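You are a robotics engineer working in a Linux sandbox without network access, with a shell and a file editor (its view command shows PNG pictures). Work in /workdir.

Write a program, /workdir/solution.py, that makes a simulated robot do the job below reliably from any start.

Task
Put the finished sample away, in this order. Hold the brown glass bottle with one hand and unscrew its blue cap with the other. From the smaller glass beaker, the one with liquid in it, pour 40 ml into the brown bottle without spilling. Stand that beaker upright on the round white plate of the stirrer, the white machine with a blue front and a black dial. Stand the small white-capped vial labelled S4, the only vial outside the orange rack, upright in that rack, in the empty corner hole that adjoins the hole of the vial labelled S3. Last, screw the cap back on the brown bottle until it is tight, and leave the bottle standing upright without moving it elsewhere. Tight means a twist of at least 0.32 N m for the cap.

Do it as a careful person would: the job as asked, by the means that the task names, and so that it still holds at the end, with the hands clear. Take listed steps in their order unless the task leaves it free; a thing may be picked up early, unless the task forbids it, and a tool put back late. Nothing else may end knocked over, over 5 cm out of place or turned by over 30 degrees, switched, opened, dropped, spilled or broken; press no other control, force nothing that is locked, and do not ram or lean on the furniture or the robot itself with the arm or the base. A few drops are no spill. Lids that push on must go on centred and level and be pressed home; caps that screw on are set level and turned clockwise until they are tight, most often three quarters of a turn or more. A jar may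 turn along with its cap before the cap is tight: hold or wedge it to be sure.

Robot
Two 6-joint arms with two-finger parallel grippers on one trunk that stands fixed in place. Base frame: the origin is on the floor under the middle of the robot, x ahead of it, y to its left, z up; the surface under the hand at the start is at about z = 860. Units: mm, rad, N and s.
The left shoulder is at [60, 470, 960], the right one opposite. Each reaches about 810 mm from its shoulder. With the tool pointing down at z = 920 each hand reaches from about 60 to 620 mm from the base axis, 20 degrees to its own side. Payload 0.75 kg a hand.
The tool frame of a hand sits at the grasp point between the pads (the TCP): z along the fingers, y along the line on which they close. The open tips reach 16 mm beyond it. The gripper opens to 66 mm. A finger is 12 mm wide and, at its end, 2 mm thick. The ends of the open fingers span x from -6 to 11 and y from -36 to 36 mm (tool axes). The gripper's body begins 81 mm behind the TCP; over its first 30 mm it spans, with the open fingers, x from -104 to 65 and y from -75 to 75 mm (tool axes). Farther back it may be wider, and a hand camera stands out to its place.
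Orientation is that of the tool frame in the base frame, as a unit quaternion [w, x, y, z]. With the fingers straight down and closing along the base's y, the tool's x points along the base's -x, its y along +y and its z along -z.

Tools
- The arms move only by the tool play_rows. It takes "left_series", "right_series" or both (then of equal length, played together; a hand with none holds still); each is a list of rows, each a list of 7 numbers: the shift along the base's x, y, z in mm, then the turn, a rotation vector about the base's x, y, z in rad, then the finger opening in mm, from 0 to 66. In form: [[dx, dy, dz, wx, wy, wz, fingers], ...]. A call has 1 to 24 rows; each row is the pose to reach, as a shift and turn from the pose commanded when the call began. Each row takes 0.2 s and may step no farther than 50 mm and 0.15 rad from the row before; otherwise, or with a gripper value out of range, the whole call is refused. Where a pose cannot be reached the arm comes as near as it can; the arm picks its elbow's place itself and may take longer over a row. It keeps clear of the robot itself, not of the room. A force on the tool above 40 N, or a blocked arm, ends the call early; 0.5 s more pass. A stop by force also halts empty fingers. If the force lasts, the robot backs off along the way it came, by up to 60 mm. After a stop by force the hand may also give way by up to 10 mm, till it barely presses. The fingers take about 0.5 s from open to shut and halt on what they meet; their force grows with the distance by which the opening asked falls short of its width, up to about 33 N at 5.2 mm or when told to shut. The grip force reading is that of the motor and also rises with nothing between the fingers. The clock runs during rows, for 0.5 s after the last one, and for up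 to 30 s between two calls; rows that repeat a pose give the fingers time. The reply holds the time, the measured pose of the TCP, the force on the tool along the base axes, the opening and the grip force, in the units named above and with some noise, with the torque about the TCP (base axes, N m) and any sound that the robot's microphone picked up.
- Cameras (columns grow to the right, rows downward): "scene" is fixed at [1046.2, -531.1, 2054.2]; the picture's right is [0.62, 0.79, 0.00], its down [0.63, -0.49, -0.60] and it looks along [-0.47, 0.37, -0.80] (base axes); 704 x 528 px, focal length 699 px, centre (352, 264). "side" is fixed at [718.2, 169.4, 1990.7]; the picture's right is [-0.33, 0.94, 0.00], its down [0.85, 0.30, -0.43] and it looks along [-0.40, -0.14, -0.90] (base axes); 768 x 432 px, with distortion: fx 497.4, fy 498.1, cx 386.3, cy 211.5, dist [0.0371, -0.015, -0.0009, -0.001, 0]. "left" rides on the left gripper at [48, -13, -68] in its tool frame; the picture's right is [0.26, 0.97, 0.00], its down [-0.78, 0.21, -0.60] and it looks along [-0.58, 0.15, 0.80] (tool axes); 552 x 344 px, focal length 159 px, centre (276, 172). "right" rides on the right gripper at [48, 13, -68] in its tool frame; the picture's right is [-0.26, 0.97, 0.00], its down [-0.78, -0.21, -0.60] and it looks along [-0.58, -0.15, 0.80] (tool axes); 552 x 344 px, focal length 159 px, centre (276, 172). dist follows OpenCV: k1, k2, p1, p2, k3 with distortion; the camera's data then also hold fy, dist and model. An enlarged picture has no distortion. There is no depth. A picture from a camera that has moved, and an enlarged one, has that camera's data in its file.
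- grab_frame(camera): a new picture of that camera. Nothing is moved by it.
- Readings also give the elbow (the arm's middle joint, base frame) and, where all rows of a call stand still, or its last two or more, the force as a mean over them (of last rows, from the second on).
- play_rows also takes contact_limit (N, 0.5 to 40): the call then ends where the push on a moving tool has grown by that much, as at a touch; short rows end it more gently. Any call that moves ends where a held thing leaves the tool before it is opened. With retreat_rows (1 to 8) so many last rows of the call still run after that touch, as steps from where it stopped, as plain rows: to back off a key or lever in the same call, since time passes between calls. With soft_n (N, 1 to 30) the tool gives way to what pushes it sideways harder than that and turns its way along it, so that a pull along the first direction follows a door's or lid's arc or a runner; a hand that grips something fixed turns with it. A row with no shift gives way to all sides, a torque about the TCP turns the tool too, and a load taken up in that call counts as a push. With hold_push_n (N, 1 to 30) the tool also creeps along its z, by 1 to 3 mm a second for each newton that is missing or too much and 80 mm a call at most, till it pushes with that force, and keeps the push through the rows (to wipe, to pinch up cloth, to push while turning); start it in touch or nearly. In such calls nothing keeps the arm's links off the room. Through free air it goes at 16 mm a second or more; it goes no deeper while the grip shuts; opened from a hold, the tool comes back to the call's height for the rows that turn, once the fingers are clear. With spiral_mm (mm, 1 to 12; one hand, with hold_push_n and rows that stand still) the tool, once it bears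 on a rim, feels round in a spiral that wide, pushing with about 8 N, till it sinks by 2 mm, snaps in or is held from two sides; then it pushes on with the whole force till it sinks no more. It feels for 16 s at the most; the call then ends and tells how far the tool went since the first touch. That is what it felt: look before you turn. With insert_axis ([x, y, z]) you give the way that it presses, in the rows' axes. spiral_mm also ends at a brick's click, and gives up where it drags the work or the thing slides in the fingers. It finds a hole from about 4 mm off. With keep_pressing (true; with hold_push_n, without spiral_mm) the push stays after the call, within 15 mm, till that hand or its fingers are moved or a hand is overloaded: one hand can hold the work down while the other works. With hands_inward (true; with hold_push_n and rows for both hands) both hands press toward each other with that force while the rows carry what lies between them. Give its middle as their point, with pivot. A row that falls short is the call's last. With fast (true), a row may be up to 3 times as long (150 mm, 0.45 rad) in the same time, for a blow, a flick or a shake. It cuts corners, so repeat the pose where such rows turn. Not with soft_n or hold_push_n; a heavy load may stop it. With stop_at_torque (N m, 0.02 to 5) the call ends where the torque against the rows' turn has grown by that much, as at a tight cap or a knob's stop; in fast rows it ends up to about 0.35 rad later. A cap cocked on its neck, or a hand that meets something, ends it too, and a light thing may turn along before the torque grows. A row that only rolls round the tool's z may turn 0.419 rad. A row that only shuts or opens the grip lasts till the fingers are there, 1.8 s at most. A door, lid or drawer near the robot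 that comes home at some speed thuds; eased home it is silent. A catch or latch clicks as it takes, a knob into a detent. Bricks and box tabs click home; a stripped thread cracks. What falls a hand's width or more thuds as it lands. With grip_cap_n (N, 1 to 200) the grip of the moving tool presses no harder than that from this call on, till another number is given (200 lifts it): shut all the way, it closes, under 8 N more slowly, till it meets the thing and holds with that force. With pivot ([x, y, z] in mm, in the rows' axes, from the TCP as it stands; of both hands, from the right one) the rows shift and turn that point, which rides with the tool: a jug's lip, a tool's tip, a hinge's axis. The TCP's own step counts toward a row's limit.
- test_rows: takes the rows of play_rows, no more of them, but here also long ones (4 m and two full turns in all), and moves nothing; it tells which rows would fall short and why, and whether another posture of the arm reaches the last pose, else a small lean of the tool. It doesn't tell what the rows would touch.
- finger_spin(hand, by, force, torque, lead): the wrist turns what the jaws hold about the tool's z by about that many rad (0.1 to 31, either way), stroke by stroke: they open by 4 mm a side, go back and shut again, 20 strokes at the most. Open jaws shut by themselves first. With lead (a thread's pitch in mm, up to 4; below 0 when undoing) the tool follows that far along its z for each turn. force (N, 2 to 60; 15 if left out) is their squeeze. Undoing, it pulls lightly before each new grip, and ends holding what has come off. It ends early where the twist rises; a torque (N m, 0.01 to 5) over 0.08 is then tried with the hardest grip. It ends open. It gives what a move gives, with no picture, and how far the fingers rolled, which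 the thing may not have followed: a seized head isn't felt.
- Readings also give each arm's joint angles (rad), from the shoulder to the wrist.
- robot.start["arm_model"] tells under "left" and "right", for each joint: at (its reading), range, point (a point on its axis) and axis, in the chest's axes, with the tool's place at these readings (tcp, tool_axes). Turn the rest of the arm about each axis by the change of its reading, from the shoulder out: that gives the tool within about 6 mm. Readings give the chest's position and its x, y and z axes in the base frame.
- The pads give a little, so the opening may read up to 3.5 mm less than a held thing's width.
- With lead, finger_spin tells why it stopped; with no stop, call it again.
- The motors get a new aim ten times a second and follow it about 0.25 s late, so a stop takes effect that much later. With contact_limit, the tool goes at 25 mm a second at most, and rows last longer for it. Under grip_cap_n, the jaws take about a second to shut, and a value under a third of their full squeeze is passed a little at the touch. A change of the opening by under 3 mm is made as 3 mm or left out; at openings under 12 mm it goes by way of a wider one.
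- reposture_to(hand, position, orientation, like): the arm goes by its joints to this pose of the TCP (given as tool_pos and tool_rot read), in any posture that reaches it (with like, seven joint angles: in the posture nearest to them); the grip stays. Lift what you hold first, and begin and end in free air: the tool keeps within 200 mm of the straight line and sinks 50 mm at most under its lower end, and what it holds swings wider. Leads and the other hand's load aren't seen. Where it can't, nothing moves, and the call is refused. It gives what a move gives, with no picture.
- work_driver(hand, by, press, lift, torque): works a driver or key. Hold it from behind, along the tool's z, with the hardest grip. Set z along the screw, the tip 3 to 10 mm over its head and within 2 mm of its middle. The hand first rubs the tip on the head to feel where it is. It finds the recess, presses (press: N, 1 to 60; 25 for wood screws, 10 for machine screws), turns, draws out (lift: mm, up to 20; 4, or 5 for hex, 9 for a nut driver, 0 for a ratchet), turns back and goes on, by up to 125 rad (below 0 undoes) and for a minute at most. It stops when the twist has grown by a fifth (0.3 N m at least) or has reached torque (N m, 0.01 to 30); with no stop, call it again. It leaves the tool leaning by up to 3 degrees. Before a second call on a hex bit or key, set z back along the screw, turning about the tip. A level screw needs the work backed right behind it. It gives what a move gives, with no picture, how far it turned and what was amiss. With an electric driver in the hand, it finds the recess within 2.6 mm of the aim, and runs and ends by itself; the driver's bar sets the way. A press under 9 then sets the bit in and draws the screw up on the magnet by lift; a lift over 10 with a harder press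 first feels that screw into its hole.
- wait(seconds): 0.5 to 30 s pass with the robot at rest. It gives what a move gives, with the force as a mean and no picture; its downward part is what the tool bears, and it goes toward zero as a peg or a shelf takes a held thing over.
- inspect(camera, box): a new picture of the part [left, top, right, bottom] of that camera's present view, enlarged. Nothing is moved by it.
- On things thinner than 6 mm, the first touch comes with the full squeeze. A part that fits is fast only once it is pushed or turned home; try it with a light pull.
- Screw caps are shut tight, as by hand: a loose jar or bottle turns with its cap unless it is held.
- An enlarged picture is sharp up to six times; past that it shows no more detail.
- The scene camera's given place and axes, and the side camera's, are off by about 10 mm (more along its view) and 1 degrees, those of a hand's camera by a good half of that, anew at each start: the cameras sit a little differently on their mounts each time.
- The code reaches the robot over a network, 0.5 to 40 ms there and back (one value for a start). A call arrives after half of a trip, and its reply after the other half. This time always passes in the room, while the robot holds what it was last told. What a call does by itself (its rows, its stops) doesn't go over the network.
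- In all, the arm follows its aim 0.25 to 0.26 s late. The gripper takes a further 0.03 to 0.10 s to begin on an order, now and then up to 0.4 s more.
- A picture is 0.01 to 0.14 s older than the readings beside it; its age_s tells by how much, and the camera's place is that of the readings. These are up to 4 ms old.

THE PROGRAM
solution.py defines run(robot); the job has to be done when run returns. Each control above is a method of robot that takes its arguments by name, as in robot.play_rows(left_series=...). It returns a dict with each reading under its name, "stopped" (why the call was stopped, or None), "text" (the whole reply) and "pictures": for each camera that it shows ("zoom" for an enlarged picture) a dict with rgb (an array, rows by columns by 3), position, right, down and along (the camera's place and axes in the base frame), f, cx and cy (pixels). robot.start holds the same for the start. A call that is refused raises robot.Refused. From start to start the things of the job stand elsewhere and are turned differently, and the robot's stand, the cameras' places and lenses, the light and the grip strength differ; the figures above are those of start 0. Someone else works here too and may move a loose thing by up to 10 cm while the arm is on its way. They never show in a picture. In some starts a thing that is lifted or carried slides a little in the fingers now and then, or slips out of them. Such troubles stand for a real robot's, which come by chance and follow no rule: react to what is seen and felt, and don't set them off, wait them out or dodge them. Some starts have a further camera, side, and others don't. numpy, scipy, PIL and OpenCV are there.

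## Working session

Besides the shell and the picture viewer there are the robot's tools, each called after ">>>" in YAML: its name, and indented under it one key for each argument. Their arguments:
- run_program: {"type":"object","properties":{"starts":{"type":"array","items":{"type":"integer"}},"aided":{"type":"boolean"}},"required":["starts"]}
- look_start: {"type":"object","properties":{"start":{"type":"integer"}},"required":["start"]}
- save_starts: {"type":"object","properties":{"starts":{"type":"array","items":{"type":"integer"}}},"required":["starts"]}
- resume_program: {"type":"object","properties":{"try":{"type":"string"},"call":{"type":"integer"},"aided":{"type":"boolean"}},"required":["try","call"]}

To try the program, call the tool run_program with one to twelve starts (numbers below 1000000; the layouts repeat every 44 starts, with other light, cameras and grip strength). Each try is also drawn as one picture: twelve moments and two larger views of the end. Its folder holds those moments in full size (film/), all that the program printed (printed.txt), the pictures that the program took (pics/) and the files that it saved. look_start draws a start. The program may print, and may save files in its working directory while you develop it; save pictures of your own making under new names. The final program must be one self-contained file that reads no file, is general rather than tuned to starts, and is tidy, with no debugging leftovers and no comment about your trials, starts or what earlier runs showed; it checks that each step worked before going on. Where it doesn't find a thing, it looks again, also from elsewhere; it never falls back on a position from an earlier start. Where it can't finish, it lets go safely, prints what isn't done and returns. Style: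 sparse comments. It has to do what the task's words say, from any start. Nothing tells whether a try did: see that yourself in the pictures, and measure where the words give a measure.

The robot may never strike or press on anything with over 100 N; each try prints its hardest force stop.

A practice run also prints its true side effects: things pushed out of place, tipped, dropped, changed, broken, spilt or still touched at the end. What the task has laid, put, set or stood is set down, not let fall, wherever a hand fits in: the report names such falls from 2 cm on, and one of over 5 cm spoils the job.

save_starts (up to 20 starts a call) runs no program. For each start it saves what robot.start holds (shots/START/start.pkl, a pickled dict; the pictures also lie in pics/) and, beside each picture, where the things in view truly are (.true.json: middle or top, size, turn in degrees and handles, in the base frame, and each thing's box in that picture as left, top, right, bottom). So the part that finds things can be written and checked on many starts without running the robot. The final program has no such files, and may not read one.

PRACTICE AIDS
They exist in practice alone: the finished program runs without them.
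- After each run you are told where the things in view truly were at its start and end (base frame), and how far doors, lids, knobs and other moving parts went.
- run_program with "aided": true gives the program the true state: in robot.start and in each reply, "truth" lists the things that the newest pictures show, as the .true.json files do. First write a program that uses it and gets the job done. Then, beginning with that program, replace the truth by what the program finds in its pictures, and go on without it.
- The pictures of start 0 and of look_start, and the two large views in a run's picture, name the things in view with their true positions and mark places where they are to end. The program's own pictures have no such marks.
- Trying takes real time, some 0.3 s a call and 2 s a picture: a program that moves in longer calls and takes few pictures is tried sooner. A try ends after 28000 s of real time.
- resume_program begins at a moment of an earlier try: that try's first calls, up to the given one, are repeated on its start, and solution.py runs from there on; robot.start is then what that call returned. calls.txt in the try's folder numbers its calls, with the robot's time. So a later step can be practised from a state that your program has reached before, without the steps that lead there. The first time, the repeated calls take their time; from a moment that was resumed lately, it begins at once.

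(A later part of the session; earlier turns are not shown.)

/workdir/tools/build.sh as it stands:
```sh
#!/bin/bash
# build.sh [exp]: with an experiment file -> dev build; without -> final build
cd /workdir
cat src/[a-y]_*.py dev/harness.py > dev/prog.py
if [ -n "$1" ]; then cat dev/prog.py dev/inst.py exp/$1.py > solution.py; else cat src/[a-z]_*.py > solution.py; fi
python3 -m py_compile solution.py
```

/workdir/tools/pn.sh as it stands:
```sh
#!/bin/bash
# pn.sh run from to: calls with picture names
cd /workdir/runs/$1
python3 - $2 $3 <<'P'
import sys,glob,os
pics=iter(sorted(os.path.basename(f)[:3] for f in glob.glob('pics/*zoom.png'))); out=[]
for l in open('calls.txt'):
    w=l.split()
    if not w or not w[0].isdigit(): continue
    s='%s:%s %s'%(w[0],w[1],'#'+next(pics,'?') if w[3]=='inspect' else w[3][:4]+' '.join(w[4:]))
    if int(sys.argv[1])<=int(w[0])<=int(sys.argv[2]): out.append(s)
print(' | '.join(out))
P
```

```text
truly, at the start (base frame, mm): lab bottle middle [399.0, -188.0, 928.0], turned 14.0 degrees; small beaker middle [426.0, -277.0, 896.0], turned -3.0 degrees; stirrer plate top [700.0, -220.0, 930.0], turned -90.0 degrees; sample vial middle [400.0, 0.0, 888.0], turned -90.0 degrees; vial rack back third hole top [583.0, 34.0, 864.0], turned -87.0 degrees; cap middle [399.0, -188.0, 989.0], turned 14.0 degrees; fluorescence detector zero key middle [601.0, 541.0, 992.0], slid to -0.0 (shut 0.0, open 1.0); fluorescence detector read key middle [601.0, 541.0, 961.0], slid to -0.0 (shut 0.0, open 1.0); fluorescence detector ok key middle [600.0, 569.0, 953.0], slid to -0.0 (shut 0.0, open 1.0); vial cap middle [400.0, 0.0, 914.0], turned -90.0 degrees; medium beaker middle [535.0, -210.0, 907.0], turned -70.0 degrees; cell lid middle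 [694.0, 411.0, 1059.0], turned to -0.0 degrees (shut 0.0, open 120.0); bottle cap middle [650.0, -95.0, 1023.0], turned -90.0 degrees; sponge middle [525.0, -350.0, 873.0]; glass syringe middle [537.0, 274.0, 865.0], turned 86.0 degrees; stirrer dial middle [586.0, -259.0, 894.0], turned to 0.0 degrees (shut 0.0, open 180.0)
truly, at the end (base frame, mm): lab bottle middle [394.0, -186.0, 928.0], turned 14.0 degrees; small beaker middle [695.0, -219.0, 966.0], turned -33.0 degrees; stirrer plate top [700.0, -220.0, 930.0], turned -90.0 degrees; sample vial middle [583.0, 34.0, 892.0], turned -72.0 degrees; vial rack back third hole top [583.0, 34.0, 864.0], turned -87.0 degrees; cap middle [394.0, -186.0, 989.0], turned -32.0 degrees; measuring cylinder middle [540.0, -540.0, 985.0], turned -90.0 degrees; fluorescence detector zero key middle [601.0, 541.0, 992.0], slid to -0.0 (shut 0.0, open 1.0); sponge middle [525.0, -350.0, 873.0]; fluorescence detector read key middle [601.0, 541.0, 961.0], slid to -0.0 (shut 0.0, open 1.0); mixer cup middle [630.0, -430.0, 951.0], slid to -0.0 (shut 0.0, open 4.0); fluorescence detector ok key middle [600.0, 569.0, 953.0], slid to -0.0 (shut 0.0, open 1.0); cell lid middle [694.0, 411.0, 1059.0], turned to -0.0 degrees (shut 0.0, open 120.0); medium beaker middle [535.0, -210.0, 907.0], turned -70.0 degrees; vortex mixer middle [630.0, -430.0, 899.0], turned -95.0 degrees; glass syringe middle [537.0, 274.0, 865.0], turned 86.0 degrees
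truly, parts that move: fluorescence detector zero key slides from 0 (shut) to 1 (open) mm: -0 at the start, -0 to -0 on the way, -0 at the end; fluorescence detector read key slides from 0 (shut) to 1 (open) mm: -0 at the start, -0 to -0 on the way, -0 at the end; fluorescence detector ok key slides from 0 (shut) to 1 (open) mm: -0 at the start, -0 to -0 on the way, -0 at the end; cell lid turns from 0 (shut) to 120 (open) degrees: -0 at the start, -0 to -0 on the way, -0 at the end; stirrer dial turns from 0 (shut) to 180 (open) degrees: 0 at the start, 0 to 0 on the way, 0 at the end; mixer cup slides from 0 (shut) to 4 (open) mm: -0 at the start, -0 to -0 on the way, -0 at the end; spare eject button slides from 0 (shut) to 2 (open) mm: -0 at the start, -0 to -0 on the way, -0 at the end; spare computer power button slides from 0 (shut) to 2 (open) mm: -0 at the start, -0 to -0 on the way, -0 at the end
Poured 39.2 ml.
All done.

start 335: the program ran to its end; ended at 916 s after 519 calls; force stops 0; side effects: none; picture: runs/067_start335/film.png
truly, at the start (base frame, mm): lab bottle middle [353.0, -22.0, 928.0], turned 18.0 degrees; small beaker middle [419.0, -181.0, 896.0], turned 156.0 degrees; stirrer plate top [700.0, -120.0, 930.0], turned -90.0 degrees; sample vial middle [400.0, 100.0, 888.0], turned -90.0 degrees; vial rack back third hole top [583.0, 134.0, 864.0], turned -87.0 degrees; cap middle [353.0, -22.0, 989.0], turned 18.0 degrees; fluorescence detector zero key middle [601.0, 640.0, 992.0], slid to -0.0 (shut 0.0, open 1.0); glass syringe middle [537.0, 374.0, 865.0], turned 86.0 degrees; fluorescence detector read key middle [601.0, 640.0, 961.0], slid to -0.0 (shut 0.0, open 1.0); cell lid middle [694.0, 511.0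, 1059.0], turned to -0.0 degrees (shut 0.0, open 120.0); vial cap middle [400.0, 100.0, 914.0], turned -90.0 degrees; syringe plunger middle [531.0, 296.0, 865.0], slid to -0.0 (shut 0.0, open 60.0); sealed reference cell middle [608.0, 389.0, 891.0], turned -94.0 degrees; sealed reference cell middle [606.0, 363.0, 891.0], turned -94.0 degrees; medium beaker middle [535.0, -110.0, 907.0], turned -70.0 degrees; vial cap middle [537.0, 216.0, 918.0], turned -100.0 degrees
truly, at the end (base frame, mm): lab bottle middle [353.0, -21.0, 928.0], turned 16.0 degrees; small beaker middle [700.0, -121.0, 966.0], turned 153.0 degrees; stirrer plate top [700.0, -120.0, 930.0], turned -90.0 degrees; sample vial middle [584.0, 132.0, 892.0], turned -75.0 degrees; vial rack back third hole top [583.0, 134.0, 864.0], turned -87.0 degrees; measuring cylinder middle [540.0, -440.0, 985.0], turned -90.0 degrees; jar lid middle [535.0, -620.0, 929.0], turned -100.0 degrees; glass syringe middle [537.0, 374.0, 865.0], turned 86.0 degrees; weighing dish middle [538.0, -535.0, 871.0], turned -90.0 degrees; syringe plunger middle [531.0, 296.0, 865.0], slid to -0.0 (shut 0.0, open 60.0); vial cap middle [537.0, 216.0, 918.0], turned -100.0 degrees; fluorescence detector zero key middle [601.0, 640.0, 992.0], slid to -0.0 (shut 0.0, open 1.0); mixer cup middle [630.0, -330.0, 951.0], slid to -0.0 (shut 0.0, open 4.0); salt jar middle [535.0, -620.0, 896.0], turned -100.0 degrees; sealed reference cell middle [608.0, 389.0, 891.0], turned -94.0 degrees; cell lid middle [694.0, 511.0, 1059.0], turned to -0.0 degrees (shut 0.0, open 120.0)
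truly, parts that move: fluorescence detector zero key slides from 0 (shut) to 1 (open) mm: -0 at the start, -0 to -0 on the way, -0 at the end; fluorescence detector read key slides from 0 (shut) to 1 (open) mm: -0 at the start, -0 to -0 on the way, -0 at the end; cell lid turns from 0 (shut) to 120 (open) degrees: -0 at the start, -0 to -0 on the way, -0 at the end; syringe plunger slides from 0 (shut) to 60 (open) mm: -0 at the start, -0 to -0 on the way, -0 at the end; mixer cup slides from 0 (shut) to 4 (open) mm: -0 at the start, -0 to -0 on the way, -0 at the end; stirrer dial turns from 0 (shut) to 180 (open) degrees: 0 at the start, 0 to 0 on the way, 0 at the end; spare eject button slides from 0 (shut) to 2 (open) mm: -0 at the start, -0 to -0 on the way, -0 at the end; spare computer power button slides from 0 (shut) to 2 (open) mm: -0 at the start, -0 to -0 on the way, -0 at the end
Poured 39.9 ml.
Trouble in standing the beaker on the stirrer: the small beaker has slid in the fingers.
All done.
```

```bash
cd /workdir && python3 - <<'E'
import cv2,numpy as np
ims=[]
for s in range(324,336):
    im=cv2.imread('runs/067_start%d/film.png'%s)[600:1000,53:586]
    im=cv2.resize(im[110:400,130:533],(420,302)); cv2.putText(im,str(s),(4,20),0,0.7,(0,0,255),2); ims.append(im)
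cv2.imwrite('v/a.png',np.vstack([np.hstack(ims[i:i+4]) for i in (0,4,8)]))
E
ls runs/067_start330/film; grep -n reposture runs/067_*/calls.txt | cut -c1-80; tools/pn.sh 067_start330 130 250 | cut -c1-2600; cmp solution.py runs/067_start335/solution.py && echo same
```

```text
00_0s.png
01_32s.png
02_75s.png
03_133s.png
04_169s.png
05_218s.png
06_289s.png
07_363s.png
08_449s.png
09_558s.png
10_726s.png
11_882s.png
runs/067_start328/calls.txt:43:43 83.9 s reposture_to
runs/067_start335/calls.txt:44:44 87.4 s reposture_to
130:275.5 play | 131:275.5 #156 | 132:276.7 play | 133:276.7 #158 | 134:277.5 play | 135:279.8 play | 136:279.8 #161 | 137:281.6 play | 138:281.6 #163 | 139:281.6 #164 | 140:283.8 play | 141:283.8 #166 | 142:283.8 #167 | 143:283.9 #168 | 144:286.7 play | 145:286.7 #170 | 146:288.6 play | 147:288.6 #173 | 148:291.1 wait | 149:291.1 #175 | 150:292.9 play | 151:295.2 play | 152:296.5 play | 153:298.4 play | 154:298.4 #180 | 155:303.2 play | 156:305.6 play | 157:308.3 play | 158:308.3 #185 | 159:308.7 #186 | 160:311.7 play | 161:311.7 #188 | 162:313.0 play | 163:313.0 #190 | 164:318.8 play | 165:320.1 play | 166:325.6 wait | 167:328.7 play | 168:330.4 play | 169:332.9 play | 170:332.9 #198 | 171:335.3 play | 172:335.3 #200 | 173:337.8 wait | 174:337.8 #202 | 175:340.0 play | 176:341.9 play | 177:343.8 play | 178:345.7 play | 179:347.6 play | 180:349.5 play | 181:351.4 play | 182:353.3 play | 183:354.2 play | 184:354.9 play | 185:356.2 play | 186:358.3 play | 187:360.2 play | 188:360.9 play | 189:362.6 play | 190:364.4 play | 191:366.9 play | 192:366.9 #222 | 193:368.6 play | 194:368.6 #224 | 195:368.7 #225 | 196:370.8 play | 197:370.8 #227 | 198:370.9 #228 | 199:370.9 #229 | 200:373.6 play | 201:373.6 #231 | 202:375.6 play | 203:375.6 #233 | 204:378.1 wait |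 205:378.1 #235 | 206:380.0 play | 207:382.3 play | 208:384.2 play | 209:386.1 play | 210:388.0 play | 211:389.9 play | 212:391.8 play | 213:393.7 play | 214:395.0 play | 215:397.1 play | 216:397.1 #247 | 217:399.3 play | 218:403.8 play | 219:404.9 play | 220:405.6 play | 221:408.9 play | 222:410.9 play | 223:410.9 #255 | 224:413.4 wait | 225:413.4 #257 | 226:415.6 play | 227:417.5 play | 228:419.4 play | 229:421.3 play | 230:423.2 play | 231:425.1 play | 232:426.0 play | 233:426.7 play | 234:428.0 play | 235:429.7 play | 236:432.9 play | 237:434.6 play | 238:436.3 play | 239:438.9 play | 240:439.6 play | 241:442.7 play | 242:442.7 #275 | 243:445.6 play | 244:448.8 play | 245:448.8 #279 | 246:449.5 play | 247:451.6 play | 248:451.6 #282 | 249:453.4 play | 250:453.4 #284
same
```

View /workdir/v/a.png

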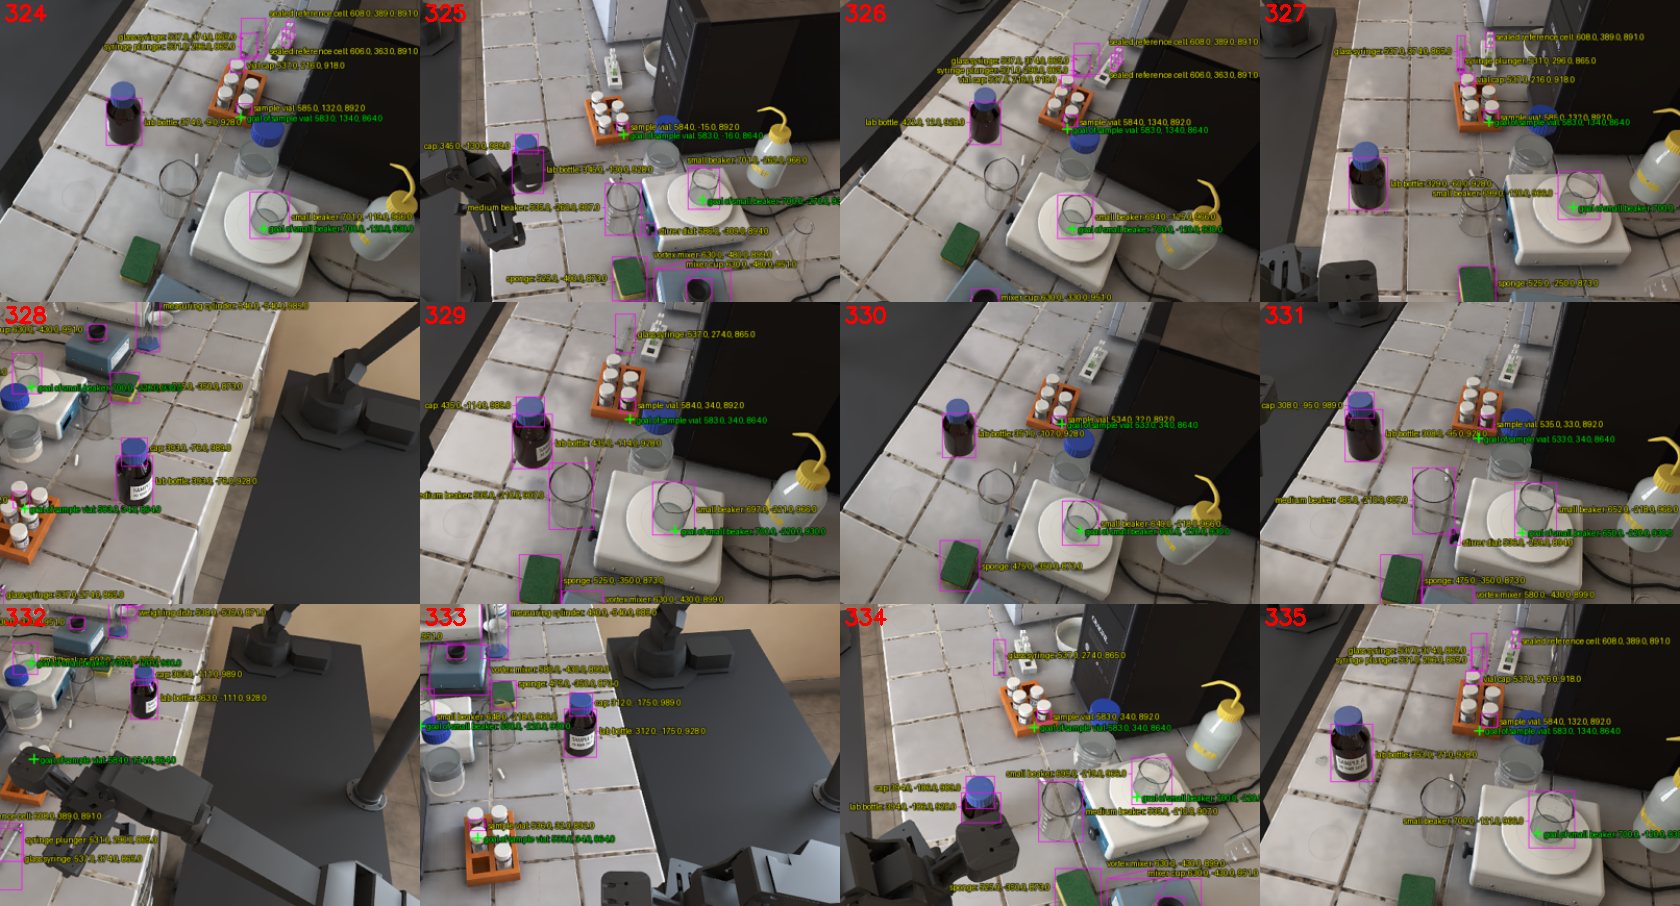

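```bash
cd /workdir && cat > solution.py <<'E'
def run(robot):
    print('\n'.join(l for l in robot.start['text'].split('\n') if not l.startswith(('left_', 'chest'))))
E
```

```text
(no output)
```

>>> resume_program:
  try: "067_start330"
  call: 218

```text
start 330: the program ran to its end; ended at 404 s after 0 calls; force stops 0; side effects: beaker is still touched; picture: runs/068_start330/film.png
truly, at the start (base frame, mm): lab bottle middle [350.0, -111.0, 928.0], turned 132.0 degrees; small beaker middle [328.0, -305.0, 896.0], turned -34.0 degrees; stirrer plate top [650.0, -220.0, 930.0], turned -90.0 degrees; sample vial middle [350.0, 0.0, 888.0], turned -90.0 degrees; vial rack back third hole top [533.0, 34.0, 864.0], turned -87.0 degrees; cap middle [350.0, -111.0, 989.0], turned 132.0 degrees; fluorescence detector zero key middle [551.0, 540.0, 992.0], slid to -0.0 (shut 0.0, open 1.0); fluorescence detector ex key middle [550.0, 560.0, 999.0], slid to -0.0 (shut 0.0, open 1.0); fluorescence detector digit three key middle [550.0, 577.0, 999.0], slid to -0.0 (shut 0.0, open 1.0); fluorescence detector digit two key middle [549.0, 594.0, 999.0], slid to -0.0 (shut 0.0, open 1.0); fluorescence detector digit one key middle [549.0, 610.0, 999.0], slid to -0.0 (shut 0.0, open 1.0); fluorescence detector read key middle [551.0, 540.0, 961.0], slid to -0.0 (shut 0.0, open 1.0); fluorescence detector ok key middle [550.0, 568.0, 953.0], slid to -0.0 (shut 0.0, open 1.0); vial cap middle [350.0, 0.0, 914.0], turned -90.0 degrees; medium beaker middle [485.0, -210.0, 907.0], turned -70.0 degrees; cell lid middle [644.0, 411.0, 1059.0], turned to -0.0 degrees (shut 0.0, open 120.0)
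truly, at the end (base frame, mm): lab bottle middle [350.0, -110.0, 928.0], turned 129.0 degrees; small beaker middle [329.0, -288.0, 972.0], turned -32.0 degrees; stirrer plate top [650.0, -220.0, 930.0], turned -90.0 degrees; sample vial middle [350.0, 0.0, 888.0], turned -90.0 degrees; vial rack back third hole top [533.0, 34.0, 864.0], turned -87.0 degrees; sponge middle [475.0, -350.0, 873.0]; medium beaker middle [485.0, -210.0, 907.0], turned -70.0 degrees; cap middle [306.0, -463.0, 873.0], turned 109.0 degrees; stirrer dial middle [536.0, -259.0, 894.0], turned to 0.0 degrees (shut 0.0, open 180.0); stir bar middle [488.0, -111.0, 864.0], turned -70.0 degrees; mixer cup middle [580.0, -430.0, 951.0], slid to -0.0 (shut 0.0, open 4.0); vial cap middle [350.0, 0.0, 914.0], turned -90.0 degrees; vortex mixer middle [580.0, -430.0, 899.0], turned -95.0 degrees; measuring cylinder middle [490.0, -540.0, 985.0], turned -90.0 degrees; fluorescence detector zero key middle [551.0, 540.0, 992.0], slid to -0.0 (shut 0.0, open 1.0); fluorescence detector ex key middle [550.0, 560.0, 999.0], slid to -0.0 (shut 0.0, open 1.0)
truly, parts that move: fluorescence detector zero key slides from 0 (shut) to 1 (open) mm: -0 at the start, -0 to -0 on the way, -0 at the end; fluorescence detector ex key slides from 0 (shut) to 1 (open) mm: -0 at the start, -0 to -0 on the way, -0 at the end; fluorescence detector digit three key slides from 0 (shut) to 1 (open) mm: -0 at the start, -0 to -0 on the way, -0 at the end; fluorescence detector digit two key slides from 0 (shut) to 1 (open) mm: -0 at the start, -0 to -0 on the way, -0 at the end; fluorescence detector digit one key slides from 0 (shut) to 1 (open) mm: -0 at the start, -0 to -0 on the way, -0 at the end; fluorescence detector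 read key slides from 0 (shut) to 1 (open) mm: -0 at the start, -0 to -0 on the way, -0 at the end; fluorescence detector ok key slides from 0 (shut) to 1 (open) mm: -0 at the start, -0 to -0 on the way, -0 at the end; cell lid turns from 0 (shut) to 120 (open) degrees: -0 at the start, -0 to -0 on the way, -0 at the end
t: 403.8
right_tool_pos: [334.1, -290.0, 970.9]
right_tool_rot: [0.442, -0.231, 0.855, 0.145]
right_ft_force: [1.6, -3.4, 7.5]
right_ft_torque: [-0.16, 0.36, 0.25]
right_grip_width: 50.4
right_gripper_force: 33.2
right_joint angles: [0.579, -0.473, 0.0, 2.646, 0.524, 0.002, -0.471]
right_elbow: [-9.9, -516.0, 1253.9]
right joints allow a turn about the tool's z of: [5.76, -1.745]
```

>>> resume_program:
  try: "067_start330"
  call: 219

```text
start 330: the program ran to its end; ended at 405 s after 0 calls; force stops 0; side effects: beaker is still touched; picture: runs/069_start330/film.png
truly, at the start (base frame, mm): lab bottle middle [350.0, -111.0, 928.0], turned 132.0 degrees; small beaker middle [328.0, -305.0, 896.0], turned -34.0 degrees; stirrer plate top [650.0, -220.0, 930.0], turned -90.0 degrees; sample vial middle [350.0, 0.0, 888.0], turned -90.0 degrees; vial rack back third hole top [533.0, 34.0, 864.0], turned -87.0 degrees; cap middle [350.0, -111.0, 989.0], turned 132.0 degrees; fluorescence detector zero key middle [551.0, 540.0, 992.0], slid to -0.0 (shut 0.0, open 1.0); fluorescence detector ex key middle [550.0, 560.0, 999.0], slid to -0.0 (shut 0.0, open 1.0); fluorescence detector digit three key middle [550.0, 577.0, 999.0], slid to -0.0 (shut 0.0, open 1.0); fluorescence detector digit two key middle [549.0, 594.0, 999.0], slid to -0.0 (shut 0.0, open 1.0); fluorescence detector digit one key middle [549.0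, 610.0, 999.0], slid to -0.0 (shut 0.0, open 1.0); fluorescence detector read key middle [551.0, 540.0, 961.0], slid to -0.0 (shut 0.0, open 1.0); fluorescence detector ok key middle [550.0, 568.0, 953.0], slid to -0.0 (shut 0.0, open 1.0); vial cap middle [350.0, 0.0, 914.0], turned -90.0 degrees; medium beaker middle [485.0, -210.0, 907.0], turned -70.0 degrees; cell lid middle [644.0, 411.0, 1059.0], turned to -0.0 degrees (shut 0.0, open 120.0)
truly, at the end (base frame, mm): lab bottle middle [350.0, -110.0, 928.0], turned 129.0 degrees; small beaker middle [328.0, -289.0, 972.0], turned -32.0 degrees; stirrer plate top [650.0, -220.0, 930.0], turned -90.0 degrees; sample vial middle [350.0, 0.0, 888.0], turned -90.0 degrees; vial rack back third hole top [533.0, 34.0, 864.0], turned -87.0 degrees; sponge middle [475.0, -350.0, 873.0]; medium beaker middle [485.0, -210.0, 907.0], turned -70.0 degrees; cap middle [306.0, -463.0, 873.0], turned 109.0 degrees; stirrer dial middle [536.0, -259.0, 894.0], turned to 0.0 degrees (shut 0.0, open 180.0); stir bar middle [488.0, -111.0, 864.0], turned -70.0 degrees; mixer cup middle [580.0, -430.0, 951.0], slid to -0.0 (shut 0.0, open 4.0); vial cap middle [350.0, 0.0, 914.0], turned -90.0 degrees; vortex mixer middle [580.0, -430.0, 899.0], turned -95.0 degrees; measuring cylinder middle [490.0, -540.0, 985.0], turned -90.0 degrees; fluorescence detector zero key middle [551.0, 540.0, 992.0], slid to -0.0 (shut 0.0, open 1.0); fluorescence detector read key middle [551.0, 540.0, 961.0], slid to -0.0 (shut 0.0, open 1.0)
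truly, parts that move: fluorescence detector zero key slides from 0 (shut) to 1 (open) mm: -0 at the start, -0 to -0 on the way, -0 at the end; fluorescence detector ex key slides from 0 (shut) to 1 (open) mm: -0 at the start, -0 to -0 on the way, -0 at the end; fluorescence detector digit three key slides from 0 (shut) to 1 (open) mm: -0 at the start, -0 to -0 on the way, -0 at the end; fluorescence detector digit two key slides from 0 (shut) to 1 (open) mm: -0 at the start, -0 to -0 on the way, -0 at the end; fluorescence detector digit one key slides from 0 (shut) to 1 (open) mm: -0 at the start, -0 to -0 on the way, -0 at the end; fluorescence detector read key slides from 0 (shut) to 1 (open) mm: -0 at the start, -0 to -0 on the way, -0 at the end; fluorescence detector ok key slides from 0 (shut) to 1 (open) mm: -0 at the start, -0 to -0 on the way, -0 at the end; cell lid turns from 0 (shut) to 120 (open) degrees: -0 at the start, -0 to -0 on the way, -0 at the end
t: 404.9
right_tool_pos: [333.4, -290.5, 970.6]
right_tool_rot: [0.441, -0.23, 0.855, 0.145]
right_ft_force: [0.5, -4.1, 7.3]
right_ft_torque: [-0.17, 0.36, 0.24]
right_grip_width: 50.4
right_gripper_force: 33.2
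right_joint angles: [0.579, -0.475, 0.0, 2.648, 0.51, 0.005, -0.457]
right_elbow: [-10.9, -516.0, 1253.9]
left joints allow a turn about the tool's z of: [2.967, -2.967]
```

```bash
cd /workdir && tools/build.sh && cmp solution.py runs/067_start335/solution.py && echo restored
```

```text
restored
```

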